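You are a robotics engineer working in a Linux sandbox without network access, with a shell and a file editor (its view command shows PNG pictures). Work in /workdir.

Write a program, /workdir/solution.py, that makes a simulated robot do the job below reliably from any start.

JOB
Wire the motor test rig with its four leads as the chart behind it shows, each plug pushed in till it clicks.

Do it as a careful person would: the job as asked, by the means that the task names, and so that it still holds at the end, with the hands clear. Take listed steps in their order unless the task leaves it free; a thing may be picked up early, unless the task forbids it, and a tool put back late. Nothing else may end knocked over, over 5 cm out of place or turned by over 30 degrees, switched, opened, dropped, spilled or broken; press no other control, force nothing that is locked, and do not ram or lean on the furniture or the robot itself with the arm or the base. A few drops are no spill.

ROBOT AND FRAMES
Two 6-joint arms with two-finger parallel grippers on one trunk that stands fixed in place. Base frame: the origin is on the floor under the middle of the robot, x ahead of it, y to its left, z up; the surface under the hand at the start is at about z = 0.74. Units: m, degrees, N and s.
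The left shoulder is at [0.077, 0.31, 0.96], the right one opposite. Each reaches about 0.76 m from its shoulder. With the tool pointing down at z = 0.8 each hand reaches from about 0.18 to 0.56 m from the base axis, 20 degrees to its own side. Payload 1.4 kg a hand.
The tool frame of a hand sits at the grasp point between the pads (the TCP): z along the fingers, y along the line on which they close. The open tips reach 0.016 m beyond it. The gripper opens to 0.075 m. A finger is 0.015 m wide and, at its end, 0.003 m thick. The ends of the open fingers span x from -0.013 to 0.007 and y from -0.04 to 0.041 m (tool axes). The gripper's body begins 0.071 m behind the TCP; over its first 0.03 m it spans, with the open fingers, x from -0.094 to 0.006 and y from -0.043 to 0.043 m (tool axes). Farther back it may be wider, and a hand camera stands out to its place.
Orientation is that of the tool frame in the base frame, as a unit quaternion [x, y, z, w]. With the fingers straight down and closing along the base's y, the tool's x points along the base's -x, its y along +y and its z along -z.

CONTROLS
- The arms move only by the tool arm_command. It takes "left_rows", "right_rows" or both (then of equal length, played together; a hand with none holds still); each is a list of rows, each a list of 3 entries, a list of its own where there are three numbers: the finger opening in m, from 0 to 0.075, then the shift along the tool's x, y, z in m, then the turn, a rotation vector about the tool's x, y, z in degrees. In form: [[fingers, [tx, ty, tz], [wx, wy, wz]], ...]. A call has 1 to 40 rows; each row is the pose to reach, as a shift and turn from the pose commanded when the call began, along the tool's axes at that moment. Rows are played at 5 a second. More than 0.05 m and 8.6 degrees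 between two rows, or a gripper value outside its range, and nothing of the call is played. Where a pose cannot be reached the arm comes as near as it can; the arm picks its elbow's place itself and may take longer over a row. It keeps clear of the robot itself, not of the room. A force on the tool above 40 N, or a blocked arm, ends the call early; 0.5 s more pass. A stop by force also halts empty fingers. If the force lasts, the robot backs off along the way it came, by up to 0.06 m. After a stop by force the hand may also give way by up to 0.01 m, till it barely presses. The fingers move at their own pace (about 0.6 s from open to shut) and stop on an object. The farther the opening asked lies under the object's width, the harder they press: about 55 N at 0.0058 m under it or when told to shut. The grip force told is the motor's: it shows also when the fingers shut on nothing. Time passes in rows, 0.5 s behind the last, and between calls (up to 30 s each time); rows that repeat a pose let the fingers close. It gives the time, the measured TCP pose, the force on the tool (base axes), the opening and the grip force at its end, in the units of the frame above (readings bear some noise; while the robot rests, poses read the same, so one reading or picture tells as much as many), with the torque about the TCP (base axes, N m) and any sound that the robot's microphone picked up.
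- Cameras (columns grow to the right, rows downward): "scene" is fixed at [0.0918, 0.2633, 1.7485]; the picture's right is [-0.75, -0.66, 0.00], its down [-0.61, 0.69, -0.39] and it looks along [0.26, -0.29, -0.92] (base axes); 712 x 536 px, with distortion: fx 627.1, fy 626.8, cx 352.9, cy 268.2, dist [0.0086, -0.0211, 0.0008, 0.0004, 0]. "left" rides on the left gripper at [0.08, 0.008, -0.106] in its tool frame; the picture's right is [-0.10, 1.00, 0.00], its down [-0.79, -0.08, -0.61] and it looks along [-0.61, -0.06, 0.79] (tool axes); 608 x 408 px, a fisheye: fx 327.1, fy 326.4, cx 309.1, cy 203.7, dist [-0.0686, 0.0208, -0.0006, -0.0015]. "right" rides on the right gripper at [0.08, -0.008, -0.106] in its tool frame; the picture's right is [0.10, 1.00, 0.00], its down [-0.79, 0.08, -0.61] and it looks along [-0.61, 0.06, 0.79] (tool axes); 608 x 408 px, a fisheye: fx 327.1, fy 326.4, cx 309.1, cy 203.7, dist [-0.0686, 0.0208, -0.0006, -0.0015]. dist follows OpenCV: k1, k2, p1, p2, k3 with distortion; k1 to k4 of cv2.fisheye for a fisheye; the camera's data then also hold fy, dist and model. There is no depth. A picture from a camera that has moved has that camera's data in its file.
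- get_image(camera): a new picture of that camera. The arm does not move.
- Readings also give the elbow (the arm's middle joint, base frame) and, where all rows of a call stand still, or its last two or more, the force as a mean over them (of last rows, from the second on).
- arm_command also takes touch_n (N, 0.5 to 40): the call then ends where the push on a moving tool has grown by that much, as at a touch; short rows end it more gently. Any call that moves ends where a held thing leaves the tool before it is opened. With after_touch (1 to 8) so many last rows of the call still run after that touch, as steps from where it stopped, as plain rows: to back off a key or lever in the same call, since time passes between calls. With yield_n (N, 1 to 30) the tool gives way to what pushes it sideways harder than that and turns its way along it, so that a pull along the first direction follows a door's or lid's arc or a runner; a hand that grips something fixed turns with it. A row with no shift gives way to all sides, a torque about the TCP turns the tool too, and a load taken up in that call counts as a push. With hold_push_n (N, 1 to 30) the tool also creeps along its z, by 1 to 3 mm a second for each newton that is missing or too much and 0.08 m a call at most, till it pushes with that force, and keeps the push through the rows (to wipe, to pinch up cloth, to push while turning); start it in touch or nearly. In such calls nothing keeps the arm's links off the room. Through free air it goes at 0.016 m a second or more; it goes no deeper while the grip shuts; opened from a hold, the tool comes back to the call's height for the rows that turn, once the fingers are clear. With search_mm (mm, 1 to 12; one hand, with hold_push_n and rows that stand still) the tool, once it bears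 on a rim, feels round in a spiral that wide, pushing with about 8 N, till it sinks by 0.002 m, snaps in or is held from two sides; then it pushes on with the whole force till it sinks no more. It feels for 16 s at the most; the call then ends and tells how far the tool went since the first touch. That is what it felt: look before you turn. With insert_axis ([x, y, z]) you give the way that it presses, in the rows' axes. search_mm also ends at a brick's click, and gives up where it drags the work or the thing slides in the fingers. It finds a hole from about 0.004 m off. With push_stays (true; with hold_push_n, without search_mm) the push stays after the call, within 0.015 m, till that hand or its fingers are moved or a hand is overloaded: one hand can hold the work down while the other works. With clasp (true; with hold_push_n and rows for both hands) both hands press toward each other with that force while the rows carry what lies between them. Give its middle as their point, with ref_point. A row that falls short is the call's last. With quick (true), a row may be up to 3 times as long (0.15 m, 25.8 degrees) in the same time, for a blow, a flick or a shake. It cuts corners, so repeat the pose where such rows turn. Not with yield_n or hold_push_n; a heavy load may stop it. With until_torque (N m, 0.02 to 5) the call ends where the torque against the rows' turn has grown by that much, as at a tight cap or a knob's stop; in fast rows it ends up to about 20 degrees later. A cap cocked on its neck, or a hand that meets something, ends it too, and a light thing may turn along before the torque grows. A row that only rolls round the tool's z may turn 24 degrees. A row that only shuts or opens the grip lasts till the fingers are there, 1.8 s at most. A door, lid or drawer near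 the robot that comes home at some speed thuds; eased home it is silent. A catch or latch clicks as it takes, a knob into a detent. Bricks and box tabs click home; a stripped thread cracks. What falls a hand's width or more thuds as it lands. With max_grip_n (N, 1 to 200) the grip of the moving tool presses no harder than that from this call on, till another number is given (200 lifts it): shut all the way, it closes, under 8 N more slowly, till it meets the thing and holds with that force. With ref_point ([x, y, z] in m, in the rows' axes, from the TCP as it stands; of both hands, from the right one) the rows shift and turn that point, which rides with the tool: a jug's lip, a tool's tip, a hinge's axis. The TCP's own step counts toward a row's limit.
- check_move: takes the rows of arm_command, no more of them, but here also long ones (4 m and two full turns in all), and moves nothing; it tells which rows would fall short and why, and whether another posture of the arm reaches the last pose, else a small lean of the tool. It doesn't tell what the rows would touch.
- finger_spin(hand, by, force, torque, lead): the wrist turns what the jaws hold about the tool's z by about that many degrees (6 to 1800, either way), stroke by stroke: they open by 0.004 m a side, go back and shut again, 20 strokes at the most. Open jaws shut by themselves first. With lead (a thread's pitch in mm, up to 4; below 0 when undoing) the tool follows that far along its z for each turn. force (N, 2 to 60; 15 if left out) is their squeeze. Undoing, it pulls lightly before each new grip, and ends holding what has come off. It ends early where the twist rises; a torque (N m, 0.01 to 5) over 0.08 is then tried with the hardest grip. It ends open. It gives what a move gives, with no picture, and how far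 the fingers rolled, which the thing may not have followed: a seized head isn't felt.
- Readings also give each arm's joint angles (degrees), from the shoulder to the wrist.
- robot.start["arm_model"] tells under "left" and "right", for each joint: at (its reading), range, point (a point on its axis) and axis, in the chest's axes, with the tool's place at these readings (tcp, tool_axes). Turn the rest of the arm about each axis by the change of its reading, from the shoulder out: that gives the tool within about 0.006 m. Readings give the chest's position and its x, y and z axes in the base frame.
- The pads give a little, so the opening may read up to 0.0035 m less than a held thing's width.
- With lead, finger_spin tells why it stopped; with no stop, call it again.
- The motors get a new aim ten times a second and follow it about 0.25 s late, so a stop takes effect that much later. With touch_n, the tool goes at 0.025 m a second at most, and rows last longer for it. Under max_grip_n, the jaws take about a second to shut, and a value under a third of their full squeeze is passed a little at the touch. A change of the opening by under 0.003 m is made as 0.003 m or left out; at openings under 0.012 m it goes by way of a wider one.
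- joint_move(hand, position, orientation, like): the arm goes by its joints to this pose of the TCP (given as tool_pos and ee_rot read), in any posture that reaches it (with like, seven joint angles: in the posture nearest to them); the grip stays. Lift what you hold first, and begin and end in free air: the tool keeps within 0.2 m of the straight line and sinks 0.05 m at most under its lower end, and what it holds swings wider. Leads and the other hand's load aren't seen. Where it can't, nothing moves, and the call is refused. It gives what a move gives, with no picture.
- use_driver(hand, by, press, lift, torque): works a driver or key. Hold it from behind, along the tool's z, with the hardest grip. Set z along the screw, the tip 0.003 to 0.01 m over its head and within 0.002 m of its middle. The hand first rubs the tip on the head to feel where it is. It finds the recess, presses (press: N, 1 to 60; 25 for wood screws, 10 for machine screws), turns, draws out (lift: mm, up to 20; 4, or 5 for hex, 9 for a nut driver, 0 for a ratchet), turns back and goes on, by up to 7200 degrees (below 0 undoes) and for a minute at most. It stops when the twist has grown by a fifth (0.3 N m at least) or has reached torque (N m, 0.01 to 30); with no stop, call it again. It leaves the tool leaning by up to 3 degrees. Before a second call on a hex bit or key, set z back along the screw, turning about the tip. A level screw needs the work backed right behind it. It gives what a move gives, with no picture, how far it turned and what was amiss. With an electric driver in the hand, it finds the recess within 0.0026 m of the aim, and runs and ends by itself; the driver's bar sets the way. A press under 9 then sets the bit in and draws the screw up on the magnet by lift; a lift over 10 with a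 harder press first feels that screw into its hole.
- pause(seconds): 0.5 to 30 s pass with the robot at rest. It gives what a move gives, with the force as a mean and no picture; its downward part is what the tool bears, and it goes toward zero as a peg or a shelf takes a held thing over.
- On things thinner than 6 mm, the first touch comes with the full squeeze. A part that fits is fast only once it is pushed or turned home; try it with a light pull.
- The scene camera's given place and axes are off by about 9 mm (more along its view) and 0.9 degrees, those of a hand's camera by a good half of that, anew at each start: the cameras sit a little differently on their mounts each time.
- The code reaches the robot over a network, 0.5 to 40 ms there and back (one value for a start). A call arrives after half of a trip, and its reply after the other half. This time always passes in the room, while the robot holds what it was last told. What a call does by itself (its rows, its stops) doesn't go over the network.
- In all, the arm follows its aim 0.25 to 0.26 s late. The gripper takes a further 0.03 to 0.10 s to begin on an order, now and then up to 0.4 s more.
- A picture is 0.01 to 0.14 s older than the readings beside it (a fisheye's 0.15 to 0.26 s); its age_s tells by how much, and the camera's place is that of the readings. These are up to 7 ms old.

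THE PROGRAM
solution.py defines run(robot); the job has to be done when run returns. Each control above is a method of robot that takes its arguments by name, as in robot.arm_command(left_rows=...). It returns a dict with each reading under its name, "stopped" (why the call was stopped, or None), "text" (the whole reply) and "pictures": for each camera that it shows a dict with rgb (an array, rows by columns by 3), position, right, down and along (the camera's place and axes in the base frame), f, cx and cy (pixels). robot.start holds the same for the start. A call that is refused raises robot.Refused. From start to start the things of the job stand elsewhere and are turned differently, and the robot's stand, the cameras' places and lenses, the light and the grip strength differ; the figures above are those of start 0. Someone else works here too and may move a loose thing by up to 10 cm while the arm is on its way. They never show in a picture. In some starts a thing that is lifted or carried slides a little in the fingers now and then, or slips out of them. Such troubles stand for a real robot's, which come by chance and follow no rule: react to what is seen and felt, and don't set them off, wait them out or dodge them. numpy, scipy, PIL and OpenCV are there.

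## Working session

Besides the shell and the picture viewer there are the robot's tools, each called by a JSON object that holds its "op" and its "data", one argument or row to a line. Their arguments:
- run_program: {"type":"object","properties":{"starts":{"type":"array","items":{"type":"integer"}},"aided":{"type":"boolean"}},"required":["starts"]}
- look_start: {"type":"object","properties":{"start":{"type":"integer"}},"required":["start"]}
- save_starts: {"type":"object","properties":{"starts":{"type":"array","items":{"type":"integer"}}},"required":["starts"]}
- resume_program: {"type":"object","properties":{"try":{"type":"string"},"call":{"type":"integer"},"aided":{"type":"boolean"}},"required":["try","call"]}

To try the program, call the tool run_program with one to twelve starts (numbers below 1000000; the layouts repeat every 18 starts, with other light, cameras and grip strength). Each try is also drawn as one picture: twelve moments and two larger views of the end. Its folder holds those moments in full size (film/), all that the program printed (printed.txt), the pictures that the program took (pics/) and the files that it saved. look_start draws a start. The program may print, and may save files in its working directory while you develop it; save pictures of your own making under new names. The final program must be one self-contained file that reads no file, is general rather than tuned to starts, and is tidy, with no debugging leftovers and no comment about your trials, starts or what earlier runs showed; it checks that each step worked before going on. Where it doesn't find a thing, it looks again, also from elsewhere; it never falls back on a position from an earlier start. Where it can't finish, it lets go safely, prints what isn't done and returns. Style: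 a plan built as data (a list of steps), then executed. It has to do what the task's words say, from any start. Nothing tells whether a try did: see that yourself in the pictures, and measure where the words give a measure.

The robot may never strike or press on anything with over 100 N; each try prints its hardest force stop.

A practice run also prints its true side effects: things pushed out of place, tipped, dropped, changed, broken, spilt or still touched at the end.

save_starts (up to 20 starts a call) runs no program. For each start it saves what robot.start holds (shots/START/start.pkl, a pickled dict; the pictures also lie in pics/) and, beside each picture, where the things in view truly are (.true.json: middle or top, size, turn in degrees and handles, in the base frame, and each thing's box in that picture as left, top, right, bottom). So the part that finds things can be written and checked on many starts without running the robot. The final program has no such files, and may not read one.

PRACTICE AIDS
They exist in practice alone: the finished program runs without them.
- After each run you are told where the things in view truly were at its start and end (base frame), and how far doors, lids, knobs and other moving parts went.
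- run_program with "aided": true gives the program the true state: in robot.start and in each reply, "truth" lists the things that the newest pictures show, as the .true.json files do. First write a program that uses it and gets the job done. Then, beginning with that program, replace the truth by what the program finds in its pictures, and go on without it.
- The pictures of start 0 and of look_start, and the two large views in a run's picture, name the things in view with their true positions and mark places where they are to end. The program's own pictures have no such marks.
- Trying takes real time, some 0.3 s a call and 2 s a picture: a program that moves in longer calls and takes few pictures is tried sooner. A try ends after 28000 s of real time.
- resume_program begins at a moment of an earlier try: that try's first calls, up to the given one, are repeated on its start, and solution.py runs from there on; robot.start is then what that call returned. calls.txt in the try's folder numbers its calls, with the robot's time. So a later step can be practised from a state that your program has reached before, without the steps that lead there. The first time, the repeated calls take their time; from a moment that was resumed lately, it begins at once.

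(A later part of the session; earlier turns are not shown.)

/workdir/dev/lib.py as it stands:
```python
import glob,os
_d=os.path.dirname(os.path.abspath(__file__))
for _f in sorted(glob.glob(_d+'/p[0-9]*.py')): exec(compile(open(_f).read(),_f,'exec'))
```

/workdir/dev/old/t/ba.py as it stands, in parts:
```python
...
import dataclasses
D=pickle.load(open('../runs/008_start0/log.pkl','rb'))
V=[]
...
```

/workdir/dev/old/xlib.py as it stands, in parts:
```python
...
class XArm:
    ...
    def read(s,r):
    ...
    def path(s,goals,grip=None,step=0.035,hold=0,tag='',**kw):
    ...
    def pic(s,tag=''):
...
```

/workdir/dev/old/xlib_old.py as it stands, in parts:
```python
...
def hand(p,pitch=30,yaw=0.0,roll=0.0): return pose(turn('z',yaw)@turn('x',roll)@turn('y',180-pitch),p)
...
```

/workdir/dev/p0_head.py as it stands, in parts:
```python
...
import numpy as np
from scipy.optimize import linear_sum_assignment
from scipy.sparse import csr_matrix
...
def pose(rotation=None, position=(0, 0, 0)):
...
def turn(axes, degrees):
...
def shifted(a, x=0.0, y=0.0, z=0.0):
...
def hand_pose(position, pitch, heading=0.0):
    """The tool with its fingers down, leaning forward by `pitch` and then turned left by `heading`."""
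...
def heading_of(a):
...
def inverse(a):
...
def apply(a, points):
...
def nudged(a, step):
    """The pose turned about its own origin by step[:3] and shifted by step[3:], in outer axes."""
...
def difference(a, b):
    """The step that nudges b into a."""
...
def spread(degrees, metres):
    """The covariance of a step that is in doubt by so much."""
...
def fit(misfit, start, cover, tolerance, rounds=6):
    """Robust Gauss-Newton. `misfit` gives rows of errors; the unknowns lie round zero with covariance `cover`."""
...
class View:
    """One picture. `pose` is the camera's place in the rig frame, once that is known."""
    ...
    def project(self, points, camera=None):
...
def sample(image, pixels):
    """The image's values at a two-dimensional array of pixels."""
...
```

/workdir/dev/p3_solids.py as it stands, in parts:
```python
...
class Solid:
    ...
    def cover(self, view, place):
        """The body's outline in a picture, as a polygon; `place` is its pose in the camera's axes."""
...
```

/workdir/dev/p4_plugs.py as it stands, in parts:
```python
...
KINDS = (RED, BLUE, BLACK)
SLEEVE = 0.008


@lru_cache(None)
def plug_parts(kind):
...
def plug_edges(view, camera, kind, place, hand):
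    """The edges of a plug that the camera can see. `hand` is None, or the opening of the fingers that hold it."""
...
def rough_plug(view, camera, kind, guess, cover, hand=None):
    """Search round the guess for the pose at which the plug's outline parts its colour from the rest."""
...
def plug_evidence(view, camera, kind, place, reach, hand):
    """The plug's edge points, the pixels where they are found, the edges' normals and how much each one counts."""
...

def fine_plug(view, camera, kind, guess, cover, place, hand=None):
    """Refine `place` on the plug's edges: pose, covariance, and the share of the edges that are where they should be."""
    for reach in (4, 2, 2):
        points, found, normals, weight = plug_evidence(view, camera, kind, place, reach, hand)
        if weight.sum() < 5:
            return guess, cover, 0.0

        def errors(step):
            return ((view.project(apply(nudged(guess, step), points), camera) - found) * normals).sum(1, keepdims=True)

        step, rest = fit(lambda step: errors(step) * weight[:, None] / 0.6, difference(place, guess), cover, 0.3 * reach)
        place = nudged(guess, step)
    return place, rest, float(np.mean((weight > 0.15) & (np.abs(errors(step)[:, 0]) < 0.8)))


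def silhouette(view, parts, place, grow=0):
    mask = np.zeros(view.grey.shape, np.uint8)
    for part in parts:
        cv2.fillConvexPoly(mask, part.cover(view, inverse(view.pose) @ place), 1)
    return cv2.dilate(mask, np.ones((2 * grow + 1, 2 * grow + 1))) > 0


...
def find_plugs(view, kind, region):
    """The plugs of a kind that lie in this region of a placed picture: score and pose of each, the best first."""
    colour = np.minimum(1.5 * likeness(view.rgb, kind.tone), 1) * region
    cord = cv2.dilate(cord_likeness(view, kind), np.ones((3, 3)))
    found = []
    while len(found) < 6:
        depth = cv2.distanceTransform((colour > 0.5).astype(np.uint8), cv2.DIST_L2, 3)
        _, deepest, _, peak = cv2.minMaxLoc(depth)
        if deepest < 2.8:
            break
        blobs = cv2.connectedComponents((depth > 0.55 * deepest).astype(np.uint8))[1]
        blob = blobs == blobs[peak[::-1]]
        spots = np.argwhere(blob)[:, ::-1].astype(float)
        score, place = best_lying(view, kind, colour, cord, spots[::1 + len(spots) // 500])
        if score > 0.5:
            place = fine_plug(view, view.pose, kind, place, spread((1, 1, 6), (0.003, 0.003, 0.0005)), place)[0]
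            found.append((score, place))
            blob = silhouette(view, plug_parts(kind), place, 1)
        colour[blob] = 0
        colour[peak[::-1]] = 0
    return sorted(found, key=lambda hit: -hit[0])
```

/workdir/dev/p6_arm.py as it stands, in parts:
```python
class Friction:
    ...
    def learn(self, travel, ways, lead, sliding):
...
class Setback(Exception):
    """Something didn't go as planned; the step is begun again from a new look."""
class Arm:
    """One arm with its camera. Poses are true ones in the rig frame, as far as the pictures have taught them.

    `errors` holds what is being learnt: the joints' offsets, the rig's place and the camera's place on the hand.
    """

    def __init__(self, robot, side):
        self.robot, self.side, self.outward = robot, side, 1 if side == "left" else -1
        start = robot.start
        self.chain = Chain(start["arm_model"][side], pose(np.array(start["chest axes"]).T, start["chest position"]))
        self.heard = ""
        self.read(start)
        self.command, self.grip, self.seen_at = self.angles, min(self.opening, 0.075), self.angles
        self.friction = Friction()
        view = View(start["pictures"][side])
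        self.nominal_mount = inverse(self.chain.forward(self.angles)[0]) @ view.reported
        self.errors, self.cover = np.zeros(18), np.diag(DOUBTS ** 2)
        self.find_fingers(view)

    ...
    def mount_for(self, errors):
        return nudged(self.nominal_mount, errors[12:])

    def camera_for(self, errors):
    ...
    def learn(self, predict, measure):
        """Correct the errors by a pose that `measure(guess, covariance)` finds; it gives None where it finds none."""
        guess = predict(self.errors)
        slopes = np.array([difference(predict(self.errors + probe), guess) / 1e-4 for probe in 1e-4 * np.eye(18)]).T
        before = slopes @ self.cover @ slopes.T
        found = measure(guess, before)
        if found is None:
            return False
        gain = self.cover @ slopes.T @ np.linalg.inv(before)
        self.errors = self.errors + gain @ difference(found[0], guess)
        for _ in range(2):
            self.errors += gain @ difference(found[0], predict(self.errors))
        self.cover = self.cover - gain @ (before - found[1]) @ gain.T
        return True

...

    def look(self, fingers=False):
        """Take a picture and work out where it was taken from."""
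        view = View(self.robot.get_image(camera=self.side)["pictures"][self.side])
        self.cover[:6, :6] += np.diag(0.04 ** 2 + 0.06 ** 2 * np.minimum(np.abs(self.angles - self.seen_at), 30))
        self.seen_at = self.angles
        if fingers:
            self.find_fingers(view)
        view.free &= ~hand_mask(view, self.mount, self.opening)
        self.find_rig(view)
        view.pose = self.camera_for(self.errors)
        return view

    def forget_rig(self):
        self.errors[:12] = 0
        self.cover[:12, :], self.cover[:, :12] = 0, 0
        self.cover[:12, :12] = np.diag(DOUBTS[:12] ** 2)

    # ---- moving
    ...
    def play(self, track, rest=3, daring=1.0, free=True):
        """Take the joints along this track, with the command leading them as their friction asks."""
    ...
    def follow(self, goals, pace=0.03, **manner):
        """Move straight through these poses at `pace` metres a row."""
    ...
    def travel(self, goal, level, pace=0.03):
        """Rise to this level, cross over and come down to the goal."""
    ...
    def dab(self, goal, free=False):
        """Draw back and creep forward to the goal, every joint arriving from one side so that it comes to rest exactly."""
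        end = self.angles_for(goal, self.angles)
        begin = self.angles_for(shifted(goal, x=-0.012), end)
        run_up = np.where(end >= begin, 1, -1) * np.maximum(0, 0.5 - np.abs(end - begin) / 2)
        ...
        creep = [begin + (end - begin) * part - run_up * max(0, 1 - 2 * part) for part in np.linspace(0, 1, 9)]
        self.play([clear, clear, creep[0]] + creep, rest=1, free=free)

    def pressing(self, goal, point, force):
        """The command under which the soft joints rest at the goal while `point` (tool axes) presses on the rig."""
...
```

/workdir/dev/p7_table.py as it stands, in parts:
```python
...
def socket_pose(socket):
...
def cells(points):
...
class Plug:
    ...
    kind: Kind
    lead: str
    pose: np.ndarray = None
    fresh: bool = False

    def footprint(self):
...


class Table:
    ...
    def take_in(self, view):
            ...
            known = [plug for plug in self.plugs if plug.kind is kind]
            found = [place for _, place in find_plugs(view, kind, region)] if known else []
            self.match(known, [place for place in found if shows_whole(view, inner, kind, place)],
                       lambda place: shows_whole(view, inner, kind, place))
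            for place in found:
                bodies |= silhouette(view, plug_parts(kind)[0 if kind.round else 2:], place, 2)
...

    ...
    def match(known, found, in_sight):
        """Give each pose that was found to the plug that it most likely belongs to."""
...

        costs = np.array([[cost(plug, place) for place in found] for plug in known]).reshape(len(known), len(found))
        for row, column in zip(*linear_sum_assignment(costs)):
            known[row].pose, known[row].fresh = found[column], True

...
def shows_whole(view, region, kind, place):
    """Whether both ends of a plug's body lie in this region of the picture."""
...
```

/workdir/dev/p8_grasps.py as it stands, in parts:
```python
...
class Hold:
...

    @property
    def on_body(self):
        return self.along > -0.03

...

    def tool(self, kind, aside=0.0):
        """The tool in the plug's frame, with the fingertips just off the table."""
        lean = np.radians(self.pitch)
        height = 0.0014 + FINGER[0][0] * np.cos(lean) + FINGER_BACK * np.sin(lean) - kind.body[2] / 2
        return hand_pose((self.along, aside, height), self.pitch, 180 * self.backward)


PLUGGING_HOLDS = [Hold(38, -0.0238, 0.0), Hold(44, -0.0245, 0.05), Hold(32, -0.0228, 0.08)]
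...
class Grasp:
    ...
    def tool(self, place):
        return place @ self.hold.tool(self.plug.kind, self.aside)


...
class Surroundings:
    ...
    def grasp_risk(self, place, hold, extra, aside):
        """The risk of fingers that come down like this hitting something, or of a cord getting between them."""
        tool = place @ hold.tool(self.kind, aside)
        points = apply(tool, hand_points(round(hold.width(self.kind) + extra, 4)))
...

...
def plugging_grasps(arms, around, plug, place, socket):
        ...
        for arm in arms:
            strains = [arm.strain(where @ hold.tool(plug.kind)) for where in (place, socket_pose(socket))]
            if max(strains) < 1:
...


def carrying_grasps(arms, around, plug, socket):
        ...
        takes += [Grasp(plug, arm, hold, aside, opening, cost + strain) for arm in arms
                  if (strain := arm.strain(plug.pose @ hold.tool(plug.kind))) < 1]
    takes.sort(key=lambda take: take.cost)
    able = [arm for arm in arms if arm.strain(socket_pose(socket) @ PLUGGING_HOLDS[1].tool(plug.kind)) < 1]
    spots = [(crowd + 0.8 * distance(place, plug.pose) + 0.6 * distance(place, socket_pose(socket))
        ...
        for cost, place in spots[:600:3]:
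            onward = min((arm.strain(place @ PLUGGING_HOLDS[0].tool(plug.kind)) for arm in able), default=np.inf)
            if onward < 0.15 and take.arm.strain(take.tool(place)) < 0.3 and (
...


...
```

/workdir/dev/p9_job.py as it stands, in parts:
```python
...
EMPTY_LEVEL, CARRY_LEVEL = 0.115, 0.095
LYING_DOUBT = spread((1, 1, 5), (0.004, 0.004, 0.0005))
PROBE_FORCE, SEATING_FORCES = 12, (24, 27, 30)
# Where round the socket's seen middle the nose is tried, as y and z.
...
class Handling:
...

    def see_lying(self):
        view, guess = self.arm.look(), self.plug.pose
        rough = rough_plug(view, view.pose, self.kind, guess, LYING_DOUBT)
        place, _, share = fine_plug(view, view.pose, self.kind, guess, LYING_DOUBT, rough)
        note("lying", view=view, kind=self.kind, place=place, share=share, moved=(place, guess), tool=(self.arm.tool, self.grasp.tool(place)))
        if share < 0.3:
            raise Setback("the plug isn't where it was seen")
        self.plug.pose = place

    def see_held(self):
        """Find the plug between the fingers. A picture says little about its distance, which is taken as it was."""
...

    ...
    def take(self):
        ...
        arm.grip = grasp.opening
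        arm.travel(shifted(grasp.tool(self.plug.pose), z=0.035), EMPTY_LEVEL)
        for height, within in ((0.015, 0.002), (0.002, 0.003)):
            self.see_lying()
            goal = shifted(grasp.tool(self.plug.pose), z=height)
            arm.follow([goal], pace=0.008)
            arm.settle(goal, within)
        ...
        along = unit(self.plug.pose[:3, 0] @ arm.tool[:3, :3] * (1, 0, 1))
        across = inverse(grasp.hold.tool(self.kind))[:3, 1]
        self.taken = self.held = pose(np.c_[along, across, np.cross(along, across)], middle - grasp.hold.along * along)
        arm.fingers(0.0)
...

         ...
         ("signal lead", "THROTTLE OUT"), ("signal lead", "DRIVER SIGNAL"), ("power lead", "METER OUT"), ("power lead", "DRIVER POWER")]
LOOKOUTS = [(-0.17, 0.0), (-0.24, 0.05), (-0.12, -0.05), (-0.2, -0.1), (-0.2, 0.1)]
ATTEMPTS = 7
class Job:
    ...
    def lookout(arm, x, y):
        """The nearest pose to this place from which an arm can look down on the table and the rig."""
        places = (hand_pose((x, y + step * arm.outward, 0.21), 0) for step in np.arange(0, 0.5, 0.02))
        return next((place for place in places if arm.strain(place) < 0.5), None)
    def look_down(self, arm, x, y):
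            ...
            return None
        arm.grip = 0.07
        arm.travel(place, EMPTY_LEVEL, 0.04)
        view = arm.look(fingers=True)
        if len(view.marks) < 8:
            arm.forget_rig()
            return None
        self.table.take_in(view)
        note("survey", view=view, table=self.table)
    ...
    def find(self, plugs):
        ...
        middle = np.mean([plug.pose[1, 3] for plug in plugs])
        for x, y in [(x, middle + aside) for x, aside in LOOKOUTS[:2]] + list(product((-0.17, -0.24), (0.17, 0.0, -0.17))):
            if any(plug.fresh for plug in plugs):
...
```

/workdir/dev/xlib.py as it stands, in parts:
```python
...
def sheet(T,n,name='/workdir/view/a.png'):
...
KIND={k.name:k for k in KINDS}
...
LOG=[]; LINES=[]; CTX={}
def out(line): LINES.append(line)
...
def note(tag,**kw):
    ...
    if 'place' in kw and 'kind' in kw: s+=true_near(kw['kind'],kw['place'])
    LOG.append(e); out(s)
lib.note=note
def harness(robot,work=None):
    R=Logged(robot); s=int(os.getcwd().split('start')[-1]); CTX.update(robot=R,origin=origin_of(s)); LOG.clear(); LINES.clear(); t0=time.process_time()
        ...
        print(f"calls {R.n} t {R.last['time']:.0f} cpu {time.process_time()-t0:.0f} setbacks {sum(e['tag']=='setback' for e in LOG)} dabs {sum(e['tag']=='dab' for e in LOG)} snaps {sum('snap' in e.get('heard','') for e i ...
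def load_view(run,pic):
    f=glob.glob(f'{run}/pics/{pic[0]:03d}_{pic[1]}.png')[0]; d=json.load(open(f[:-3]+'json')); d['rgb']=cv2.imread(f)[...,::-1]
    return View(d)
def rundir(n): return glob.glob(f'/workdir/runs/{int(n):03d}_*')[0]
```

View /workdir/runs/016_start0/film.png

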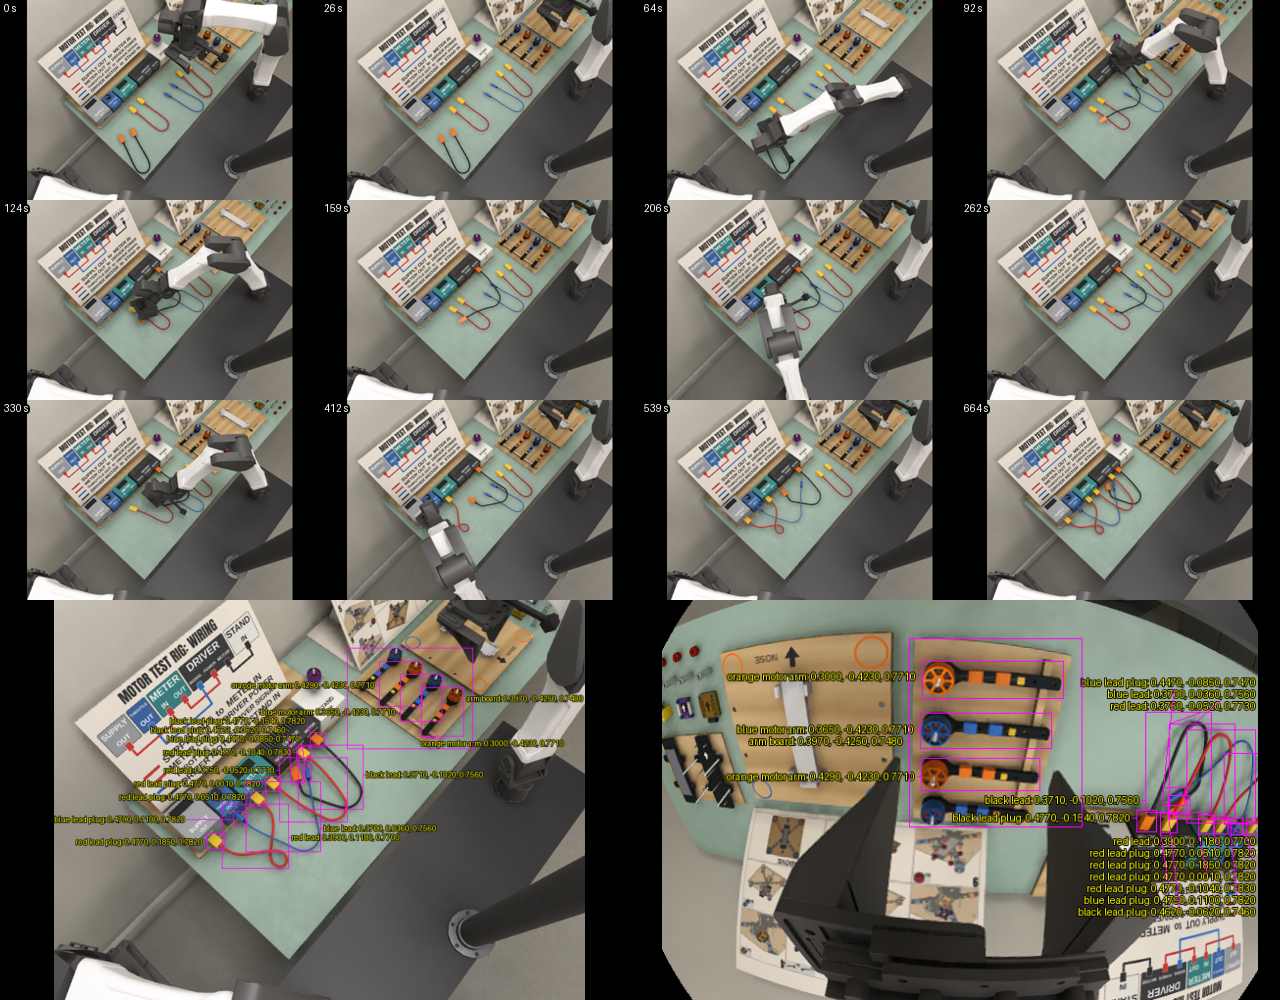

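```bash
cd /workdir && cut -c1-200 runs/016_start0/notes.txt | tail -n +120
cat > dev/show.py <<'E'
# python show.py RUN "[call numbers]" [crop]   : pictures with what was found drawn in
from xlib import *
run=rundir(sys.argv[1]); D=pickle.load(open(run+'/log.pkl','rb')); want=eval(sys.argv[2]); mode=sys.argv[3] if len(sys.argv)>3 else 'full'
T=[]
for n in want:
    e=[e for e in D['log'] if e['n']==n and 'camera' in e][0]; v=load_view(run,e['pic']); v.pose=e['camera']
    z={'full':1,'big':2,'crop':3,'top':1}[mode]
    im=cv2.resize((255*(v.rgb/230).clip(0,1)**0.8).astype(np.uint8),None,fx=z,fy=z,interpolation=cv2.INTER_CUBIC)
    P=[(KIND[k],p) for k,l,p,f in e.get('plugs',[]) if f]+([(KIND[e['kind']],e['place'])] if 'place' in e else [])
    for kind,p in P:
        pts=plug_edges(v,v.pose,kind,p,None)[0]
        for u in np.rint((v.project(apply(p,pts))+0.5)*z-0.5).astype(int)[::(2 if z<3 else 1)]:
            if 0<=u[0]<im.shape[1] and 0<=u[1]<im.shape[0]: im[u[1],u[0]]=(255,0,255)
    if mode=='crop':
        c=(v.project(apply(P[0][1],[-0.012,0,0]))+0.5)*z; im=cv2.getRectSubPix(im,(330,330),tuple(c))
    if mode=='top':
        xs=np.arange(0.02,-0.31,-0.0008); ys=np.arange(0.3,-0.3,-0.0008); G=np.stack(np.broadcast_arrays(xs[:,None],ys[None],0.004),-1)
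        im=sample(im,v.project(G))
        for k,c in e.get('cords',{}).items():
            m=np.unpackbits(c)[:GRID.shape[0]*GRID.shape[1]].reshape(GRID.shape[:2])[cells(G)]>0
            m&=~(cv2.erode(m.astype(np.uint8),np.ones((3,3)))>0); im[m]={'red':(255,150,150),'blue':(0,255,255),'black':(255,255,255)}[k]
        im=im[::-1,::-1]
    im=np.ascontiguousarray(im[::-1,::-1,::-1]); cv2.putText(im,f"{n} {e['tag']}",(5,18),0,0.6,(255,255,255),2); T.append(im)
sheet(T,{'full':min(3,len(T)),'big':1,'crop':min(5,len(T)),'top':min(2,len(T))}[mode])
E
cd dev && python show.py 16 "[54,296]" top
```

```text
296 survey m12 mot(-23,-9,-16)
298 survey m12 mot(-23,-8,-12) pow(-85,-200,-13)
309 grasp socket=DRIVER SIGNAL
309 grasp power lead right at(-85,-200,-13) Hold(pitch=32, along=-0.0228, price=0.08, backward=False) op0.041 as0 cost0.42 socket=METER OUT
311 lying m12 share=0.868 moved[-0.2 -0.1  5.8] [ 0.4  2.  -0.3] tool[ 0.4 -0.3 -4.9] [18.   6.  38.3] T[0.2 0.4 0.1] -1 90
314 lying m12 share=0.816 moved[ 0.2 -0.5 -0.3] [ 0.7 -0.2 -0.6] tool[-0.5  0.6  0.6] [-0.6 -1.7 15.4] T[ 0.9  0.3 -0.7] -1 90
316 lying m12 share=0.837 moved[-0.6 -0.3 -0.8] [ 0.6 -0.2  0. ] tool[0.6 0.1 0.8] [ 0.6 -0.9  2.1] T[ 1.5  0.2 -0.8] -2 90
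318 lying m11 share=0.811 moved[-0.1  0.2  0.4] [-0.8  0.1  0.3] tool[ 0.4 -0.2 -0.9] [ 1.3 -2.8  0. ] T[ 0.7  0.2 -0.4] -1 90
319 grip opening=0.0198
322 held m7 share=0.675 moved[-0.  -0.7 -0.4] [-0.1 -0.  -0. ] T[ 0.8 -0.4 -1.2] 0 89
324 held m7 share=0.675 moved[-0.  -0.9 -0.3] [-0.  -0.1  0.1] T[ 1.  -0.5 -1.5] -0 89
324 dry at[-0.5  0.  -0.3] [-12.   -3.6  -2.2]
326 dab at[-0.2  0.2  0.2] [0.6 2.1 0.5] offset[0. 0.] miss[2.1 0.5] m8 T[ 0.6  0.  -1.7] 0 89
328 dab at[-0.3  0.7  0. ] [ 1.  -0.2  0.5] offset[0. 0.] miss[-0.2  0.4] m9 T[ 1.  -0.2 -1.6] 0 88
330 press force=12 heard= [-0.3  0.4  0.3] [-5.2 -0.4  0.4] m9 T[ 0.8 -0.5 -1.8] 0 88
   !331  snap
332 press force=24 heard=snap [ 0.1 -0.1  0.3] [ 0.6 -0.4  0.2] m9 T[ 0.6 -0.4 -1.1] -1 89
336 survey m10 mot(-23,-10,-17) sig(-56,-103,-59) pow(-116,-167,-61)
336 grasp power lead left at(-116,-167,-61) Hold(pitch=38, along=-0.0238, price=0.0, backward=False) op0.041 as0 cost0.16 socket=DRIVER POWER
339 lying m0 share=0.415 moved[1.2 1.1 1.4] [-12.2   4.6  -0.6] tool[ 0.8 -0.4 -2. ] [ 6.8  1.5 22.3] T[-11.6   4.1  -0.1] 1 90
344 lying m3 share=0.52 moved[-0.4 -0.6 -2.9] [13.  -2.7  0.1] tool[ 1.3 -3.6  1.4] [-6.7 -3.1 15. ] T[ 0.9 -0.2 -0.2] 0 90
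347 lying m0 share=0.592 moved[0.9 0.3 0.9] [ 1.5  1.5 -0.5] tool[-0.2  0.3 -1.1] [-3.6  0.2  1.2] T[ 1.2 -2.8 -1.5] 0 91
351 lying m0 share=0.533 moved[0.2 0.1 0.8] [ 0.6  1.7 -0.2] tool[ 0.   0.4 -1. ] [-2.3 -1.  -0.4] T[ 1.7 -1.2 -1.7] 1 91
352 grip opening=0.0198
355 held m10 share=0.628 moved[ 0.3 -3.1 -0.4] [-0.6 -0.1 -1.6] T[ 3.7 -0.1 -2.3] 0 93
357 held m11 share=0.609 moved[ 0.3 -3.6 -0.6] [-0.7 -0.1 -1.6] T[ 3.9  0.  -1.6] -1 90
357 dry at[-0.3 -1.8  0.4] [-3.1 -0.9  5.1]
359 dab at[ 0.1 -0.1  0. ] [ 3.7 -0.5 -2.5] offset[0. 0.] miss[-0.5 -2.5] m10 T[ 3.7  0.5 -2.9] -1 88
361 dab at[ 0.3 -0.1 -0.1] [ 2.6  1.2 -1.1] offset[0. 0.] miss[ 1.2 -1.1] m10 T[ 3.6  1.2 -2.4] -0 88
363 dab at[ 0.3  0.  -0.1] [ 3.8 -1.4  0.7] offset[0. 0.] miss[-1.4  0.7] m10 T[ 3.8  0.6 -2.6] -1 88
365 press force=12 heard= [ 0.9  0.4 -0.4] [-4.5 -0.2 -0.2] m10 T[ 3.5 -0.1 -2.4] -0 87
   !366  snap
367 press force=24 heard=snap [ 0.  -0.6 -0.3] [ 3.7 -0.  -0.5] m11 T[ 3.7  0.  -2.9] -0 88Traceback (most recent call last):
  File "/workdir/dev/show.py", line 6, in <module>
    e=[e for e in D['log'] if e['n']==n and 'camera' in e][0]; v=load_view(run,e['pic']); v.pose=e['camera']
                                                                 ~~~~~~~~~^^^^^^^^^^^^^^
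  File "/workdir/dev/xlib.py", line 70, in load_view
    f=glob.glob(f'{run}/pics/{pic[0]:03d}_{pic[1]}.png')[0]; d=json.load(open(f[:-3]+'json')); d['rgb']=cv2.imread(f)[...,::-1]
      ~~~~~~~~~~~~~~~~~~~~~~~~~~~~~~~~~~~~~~~~~~~~~~~~~~^^^
IndexError: list index out of range
```

View /workdir/view/a.png

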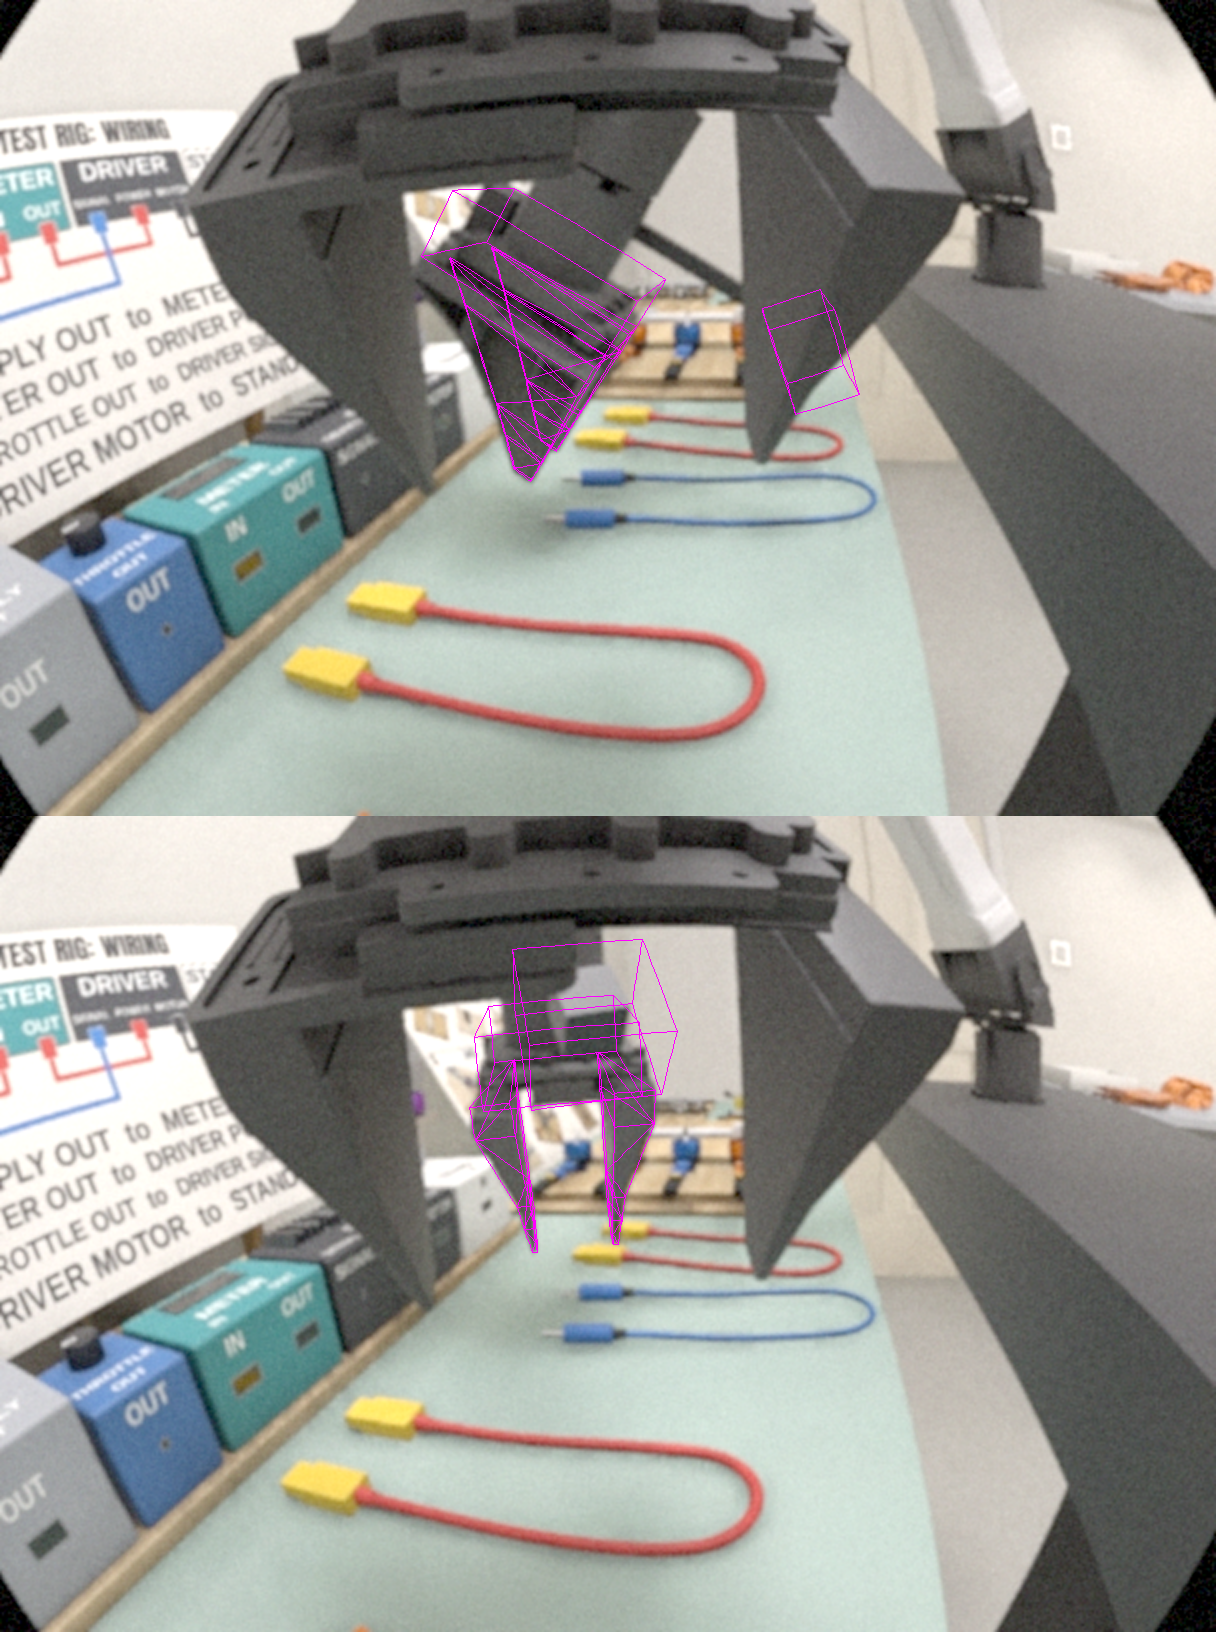

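```bash
cd /workdir && ls runs/016_start0/pics | grep png | tr '\n' ' '; grep -c get_image runs/016_start0/calls.txt; head -8 runs/016_start0/calls.txt; du -sh runs/016_start0; df -h /workdir | tail -1
```

```text
000_left.png 000_right.png 000_scene.png 004_right.png 008_left.png 012_right.png 016_left.png 020_right.png 024_left.png 029_right.png 035_right.png 038_right.png 040_right.png 046_right.png 048_right.png 051_right.png 053_right.png 056_right.png 062_left.png 065_left.png 067_left.png 070_left.png 074_right.png 076_right.png 082_right.png 088_left.png 090_left.png 093_left.png 095_left.png 099_right.png 103_right.png 105_right.png 108_right.png 115_left.png 117_left.png 119_left.png 122_left.png 124_left.png 126_left.png 132_left.png 136_left.png 141_left.png 146_left.png 148_left.png 151_left.png 154_right.png 158_right.png 162_right.png 166_left.png 170_left.png 172_left.png 174_left.png 179_left.png 185_left.png 188_left.png 191_left.png 194_left.png 198_left.png 203_left.png 206_right.png 212_right.png 216_right.png 218_right.png 220_right.png 224_right.png 228_right.png 232_right.png 234_right.png 236_right.png 239_right.png 241_right.png 243_right.png 247_right.png 251_left.png 256_left.png 258_left.png 261_left.png 266_left.png 268_left.png 270_left.png 272_left.png 274_left.png 276_left.png 278_left.png 280_left.png 283_left.png 285_left.png 287_left.png 292_right.png 296_left.png 300_left.png 302_left.png 306_left.png 311_left.png 313_left.png 315_left.png 317_left.png 319_left.png 321_left.png 323_left.png 325_left.png 327_left.png 333_right.png 335_right.png 338_left.png 340_left.png 344_right.png 347_left.png 349_left.png 352_right.png 354_right.png 358_right.png 360_right.png 362_right.png 366_right.png 368_right.png 370_right.png 372_right.png 374_right.png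 376_right.png 381_right.png 384_left.png 389_left.png 392_left.png 396_left.png 401_left.png 403_left.png 405_left.png 407_left.png 409_left.png 411_left.png 413_left.png 129
1 2.3 s arm_command
2 5.0 s arm_command
3 5.0 s get_image
4 9.1 s arm_command
5 13.0 s arm_command
6 13.0 s get_image
7 18.2 s arm_command
8 21.9 s arm_command
51M	runs/016_start0
/dev/vda        252G  2.0G   80G   3% /
```

```bash
cd /workdir/dev && python - <<'E'
s=open('xlib.py').read()
a=s.index("def load_view"); b=s.index("def rundir")
s=s[:a]+'''@lru_cache(8)
def run_log(run): return pickle.load(open(run+'/log.pkl','rb'))
def load_view(run,pic):
    k=sum(c[0]=='get_image' for c in run_log(run)['calls'][:pic[0]])-1
    F=sorted((f for f in glob.glob(f'{run}/pics/*.png') if not os.path.basename(f).startswith('000')),key=lambda f:int(os.path.basename(f).split('_')[0])); f=F[k]
    d=json.load(open(f[:-3]+'json')); d['rgb']=cv2.imread(f)[...,::-1]
    return View(d)
'''+s[b:]
open('xlib.py','w').write(s)
E
python show.py 16 "[18,54,296,298]" top; python - <<'E'
import pickle
D=pickle.load(open('/workdir/runs/016_start0/log.pkl','rb'))
print([ (i+1,c[0][:3]) for i,c in enumerate(D['calls'])][286:312])
E
```

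```text
[(287, 'arm'), (288, 'arm'), (289, 'arm'), (290, 'arm'), (291, 'get'), (292, 'arm'), (293, 'get'), (294, 'arm'), (295, 'arm'), (296, 'get'), (297, 'arm'), (298, 'get'), (299, 'arm'), (300, 'arm'), (301, 'get'), (302, 'arm'), (303, 'arm'), (304, 'get'), (305, 'arm'), (306, 'get'), (307, 'arm'), (308, 'arm'), (309, 'get'), (310, 'arm'), (311, 'get'), (312, 'arm')]
```

View /workdir/view/a.png

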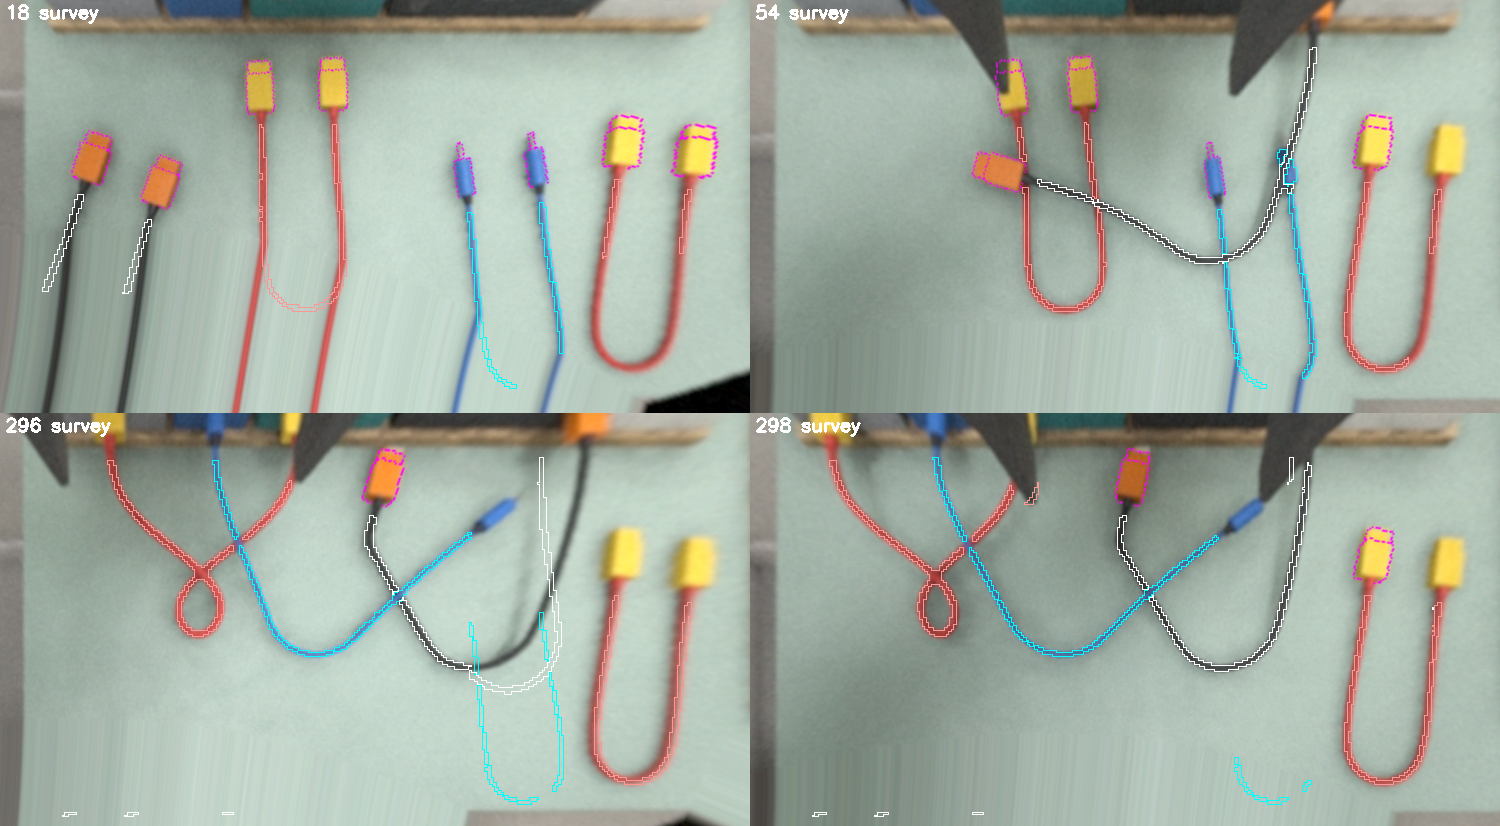

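```bash
cd /workdir/dev && cat > t2.py <<'E'
from xlib import *
D=run_log(rundir(16)); C=D['calls']
for n in (229,231,233,235,241,243):
    name,kw,r=C[n-1]; print(n,name,np.round(r['left_joint angles'],2), r['left_ft_force'], len(kw['left_rows']))
E
python t2.py
python - <<'E'
s=open('p4_plugs.py').read()
a=s.index("def fine_plug"); b=s.index("def silhouette")
s=s[:a]+'''def fine_plug(view, camera, kind, guess, cover, place, hand=None):
    """Refine `place` on the plug's edges: pose, covariance, and the share of the edges that are where they should be.

    Blur makes a plug look a little larger or smaller than it is; that is a seventh unknown, in pixels.
    """
    for reach in (4, 2, 2):
        points, found, normals, weight = plug_evidence(view, camera, kind, place, reach, hand)
        if weight.sum() < 5:
            return guess, cover, 0.0

        def errors(step):
            pixels = view.project(apply(nudged(guess, step[:6]), points), camera)
            return ((pixels - found) * normals).sum(1, keepdims=True) + step[6]

        step, rest = fit(lambda step: errors(step) * weight[:, None] / EDGE_NOISE, np.r_[difference(place, guess), 0],
                         block_diag(cover, 0.4 ** 2), 0.18 * reach / EDGE_NOISE)
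        place = nudged(guess, step[:6])
    return place, rest[:6, :6], float(np.mean((weight > 0.15) & (np.abs(errors(step)[:, 0]) < 0.8)))


'''+s[b:]
s=s.replace("SLEEVE = 0.008\n","SLEEVE = 0.008\nEDGE_NOISE = 1.2\nLYING_DOUBT = spread((4, 4, 6), (0.005, 0.005, 0.003))\n")
s=s.replace('''score and pose of each, the best first."""''','''score, pose and covariance, best first."""''')
s=s.replace('''            place = fine_plug(view, view.pose, kind, place, spread((1, 1, 6), (0.003, 0.003, 0.0005)), place)[0]
            found.append((score, place))
''','''            place, doubt, _ = fine_plug(view, view.pose, kind, place, LYING_DOUBT, place)
            found.append((score, place, doubt))
''')
open('p4_plugs.py','w').write(s)
s=open('p0_head.py').read()
s=s.replace("from scipy.optimize","from scipy.linalg import block_diag\nfrom scipy.optimize")
open('p0_head.py','w').write(s)
s=open('p6_arm.py').read()
s=s.replace("the joints' offsets, the rig's place and the camera's place on the hand.","the joints' offsets, the rig's place, the camera's place on the hand, and\n    the place of the plug that the hand is about to take.")
s=s.replace("np.zeros(18), np.diag(DOUBTS ** 2)","np.zeros(24), block_diag(np.diag(DOUBTS ** 2), LYING_DOUBT)\n        self.watched, self.knows_rig = np.eye(4), False")
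s=s.replace("errors[12:])","errors[12:18])").replace("np.eye(18)","np.eye(24)")
s=s.replace('''    @property
    def tool(self):''','''    def plug_for(self, errors):
        return nudged(self.watched, errors[18:])

    @property
    def tool(self):''')
s=s.replace('''    def look(self, fingers=False):''','''    def watch(self, place, doubt):
        self.watched, self.errors[18:] = place, 0
        self.cover = block_diag(self.cover[:18, :18], doubt)

    def find_plug(self, view, kind):
        """Find the watched plug again. Seen from several heights it is placed in space, and it steadies the hand."""
        def measure(guess, cover):
            rough = rough_plug(view, np.eye(4), kind, guess, cover + spread(3, 0.002))
            place, rest, share = fine_plug(view, np.eye(4), kind, guess, cover, rough)
            note("fit", share=share)
            return (place, rest) if share > 0.3 else None
        self.cover[18:, 18:] += spread(0.7, 0.0003)
        return self.learn(lambda errors: inverse(self.camera_for(errors)) @ self.plug_for(errors), measure)

    def look(self, fingers=False):''')
s=s.replace('''        self.errors[:12] = 0
        self.cover[:12, :], self.cover[:, :12] = 0, 0
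        self.cover[:12, :12] = np.diag(DOUBTS[:12] ** 2)
''','''        self.errors[:12] = 0
        self.cover = block_diag(np.diag(DOUBTS[:12] ** 2), self.cover[12:, 12:])
''')
open('p6_arm.py','w').write(s)
s=open('p7_table.py').read()
s=s.replace("    pose: np.ndarray = None\n","    pose: np.ndarray = None\n    doubt: np.ndarray = None\n")
s=s.replace('''            found = [place for _, place in find_plugs(view, kind, region)] if known else []
            self.match(known, [place for place in found if shows_whole(view, inner, kind, place)],
                       lambda place: shows_whole(view, inner, kind, place))
            for place in found:''','''            found = [hit[1:] for hit in find_plugs(view, kind, region)] if known else []
            self.match(known, [hit for hit in found if shows_whole(view, inner, kind, hit[0])],
                       lambda place: shows_whole(view, inner, kind, place))
            for place, _ in found:''')
s=s.replace("for place in found] for plug in known]).reshape(len(known), len(found))","for place, _ in found] for plug in known]).reshape(len(known), len(found))")
s=s.replace("linear_sum_assignment(costs)","linear_sum_assignment(costs + 1e-6 * np.arange(len(found)))")
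s=s.replace("known[row].pose, known[row].fresh = found[column], True","(known[row].pose, known[row].doubt), known[row].fresh = found[column], True")
open('p7_table.py','w').write(s)
s=open('p8_grasps.py').read()
s=s.replace('''    def tool(self, kind, aside=0.0):
        """The tool in the plug's frame, with the fingertips just off the table."""
        lean = np.radians(self.pitch)
        height = 0.0014 + FINGER[0][0] * np.cos(lean) + FINGER_BACK * np.sin(lean) - kind.body[2] / 2
        return hand_pose((self.along, aside, height), self.pitch, 180 * self.backward)
''','''    def tool(self, kind, place, aside=0.0):
        """The tool at a plug in this place: upright, and with its fingertips no lower than the plug's underside."""
        lean, dip = np.radians(self.pitch), np.clip(np.degrees(-place[2, 0]), -5, 10)
        middle = apply(place, (self.along, 0, 0))
        middle[2] = max(middle[2] - kind.body[2] / 2, -0.0008)
        height = 0.0014 + FINGER[0][0] * np.cos(lean) + FINGER_BACK * np.sin(lean)
        return (pose(turn("yz", (dip, heading_of(place))), middle)
                @ hand_pose((0, aside, height), self.pitch, 180 * self.backward))
''')
s=s.replace("return place @ self.hold.tool(self.plug.kind, self.aside)","return self.hold.tool(self.plug.kind, place, self.aside)")
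s=s.replace("place @ hold.tool(self.kind, aside)","hold.tool(self.kind, place, aside)")
s=s.replace("where @ hold.tool(plug.kind)","hold.tool(plug.kind, where)").replace("plug.pose @ hold.tool(plug.kind)","hold.tool(plug.kind, plug.pose)")
s=s.replace("socket_pose(socket) @ PLUGGING_HOLDS[1].tool(plug.kind)","PLUGGING_HOLDS[1].tool(plug.kind, socket_pose(socket))").replace("place @ PLUGGING_HOLDS[0].tool(plug.kind)","PLUGGING_HOLDS[0].tool(plug.kind, place)")
open('p8_grasps.py','w').write(s)
s=open('p9_job.py').read()
s=s.replace("LYING_DOUBT = spread((1, 1, 5), (0.004, 0.004, 0.0005))\n","")
a=s.index("    def see_lying"); b=s.index("    def see_held")
s=s[:a]+'''    def see_lying(self):
        view = self.arm.look()
        found, before = self.arm.find_plug(view, self.kind), self.plug.pose
        self.plug.pose = self.arm.plug_for(self.arm.errors)
        view.pose = self.arm.camera_for(self.arm.errors); note("lying", view=view, kind=self.kind, place=self.plug.pose, moved=(self.plug.pose, before), tool=(self.arm.tool, self.grasp.tool(self.plug.pose)))
        if not found:
            raise Setback("the plug isn't where it was seen")

'''+s[b:]
s=s.replace('''        arm.travel(shifted(grasp.tool(self.plug.pose), z=0.035), EMPTY_LEVEL)
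        for height, within in ((0.015, 0.002), (0.002, 0.003)):''','''        arm.travel(shifted(grasp.tool(self.plug.pose), z=0.07), EMPTY_LEVEL)
        arm.watch(self.plug.pose, self.plug.doubt + spread(2, 0.0015))
        for height, within in ((0.016, 0.002), (0.002, 0.003)):''')
s=s.replace("arm.follow([goal], pace=0.008)","arm.follow([goal], pace=height / 2 + 0.006)")
s=s.replace("        across = inverse(grasp.hold.tool(self.kind))[:3, 1]\n","        across = np.array([0, -1 if grasp.hold.backward else 1, 0])\n")
s=s.replace("0.21), 0) for step","0.23), 0) for step").replace("arm.grip = 0.07\n","arm.grip = 0.004\n")
s=s.replace('''        if len(view.marks) < 8:
            arm.forget_rig()
            return None
''','''        arm.knows_rig |= len(view.marks) >= 8
        if not arm.knows_rig:
            arm.forget_rig()
            return None
''')
s=s.replace("LOOKOUTS = [(-0.17, 0.0), (-0.24, 0.05), (-0.12, -0.05), (-0.2, -0.1), (-0.2, 0.1)]","LOOKOUTS = [(-0.15, 0.0), (-0.22, 0.05), (-0.12, -0.05), (-0.2, -0.1), (-0.2, 0.1)]").replace("product((-0.17, -0.24)","product((-0.14, -0.22)")
open('p9_job.py','w').write(s)
E
python t1.py "[0]" | cut -c1-200
```

```text
229 arm_command [ 17.7  26.5   0.  125.1  -6.   97.8  17.6] [-6.1, 1.0, 2.0] 13
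231 arm_command [ 16.1  29.2   0.  119.2   0.8  95.6  16. ] [-8.1, -0.3, 0.7] 13
233 arm_command [ 16.2  28.7   0.  119.    1.4  95.6  15.9] [-8.3, 1.0, 3.0] 13
235 arm_command [ 16.   29.1   0.  119.1   1.   95.2  15.9] [-7.7, 0.4, 1.1] 13
241 arm_command [ 17.   27.8   0.  122.4  -4.1  96.7  16.7] [-7.2, 0.3, 1.5] 13
243 arm_command [ 16.5  27.7   0.  122.4  -3.9  96.7  16.4] [-8.1, 0.4, 2.4] 13
0 [('left', [np.float64(0.12), np.float64(0.2), np.float64(0.06), np.float64(0.2), np.float64(0.0), np.float64(0.2)]), ('right', [np.float64(-0.2), np.float64(-0.06), np.float64(-0.2), np.float64(0.0)
   DRIVER MOTOR 0.0 None
   STAND IN 0.0 None
   METER IN 0.1  supply lead right at(-41,93,3) 38 op0.041 as0 cost0.06
   SUPPLY OUT 0.1  supply lead left at(-41,93,3) 38 op0.041 as0 cost0.22
   THROTTLE OUT 0.1  signal lead left at(-109,-68,9) 38 op0.032 as0 cost0.16
   DRIVER SIGNAL 0.1  signal lead left at(-109,-68,9) 38 op0.032 as0 cost0.09
   METER OUT 0.0  power lead right at(-84,-198,-8) 32 op0.041 as0 cost0.47
   DRIVER POWER 0.0  power lead right at(-84,-198,-8) 32 op0.041 as0 cost0.47
```

```bash
cd /workdir/dev && python - <<'E'
s=open('p6_arm.py').read()
s=s.replace('''        self.play([clear, clear, creep[0]] + creep, rest=1, free=free)
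''','''        self.play([clear, clear, creep[0]] + creep, rest=1, free=free)
        note("_dab", side=self.side, begin=begin, end=end, got=self.angles, command=self.command, friction=self.friction.values.copy(), free=free)
''')
s=s.replace('note("fit", share=share)','note("_fit", share=share)')
open('p6_arm.py','w').write(s)
s=open('xlib.py').read()
s=s.replace("    LOG.append(e); out(s)","    LOG.append(e)\n    if tag=='lying' and LOG[-2]['tag']=='_fit': s+=f\" sh{LOG[-2]['share']:.2f}\"\n    if tag[0]!='_': out(s)")
open('xlib.py','w').write(s)
E
```

```text
(no output)
```

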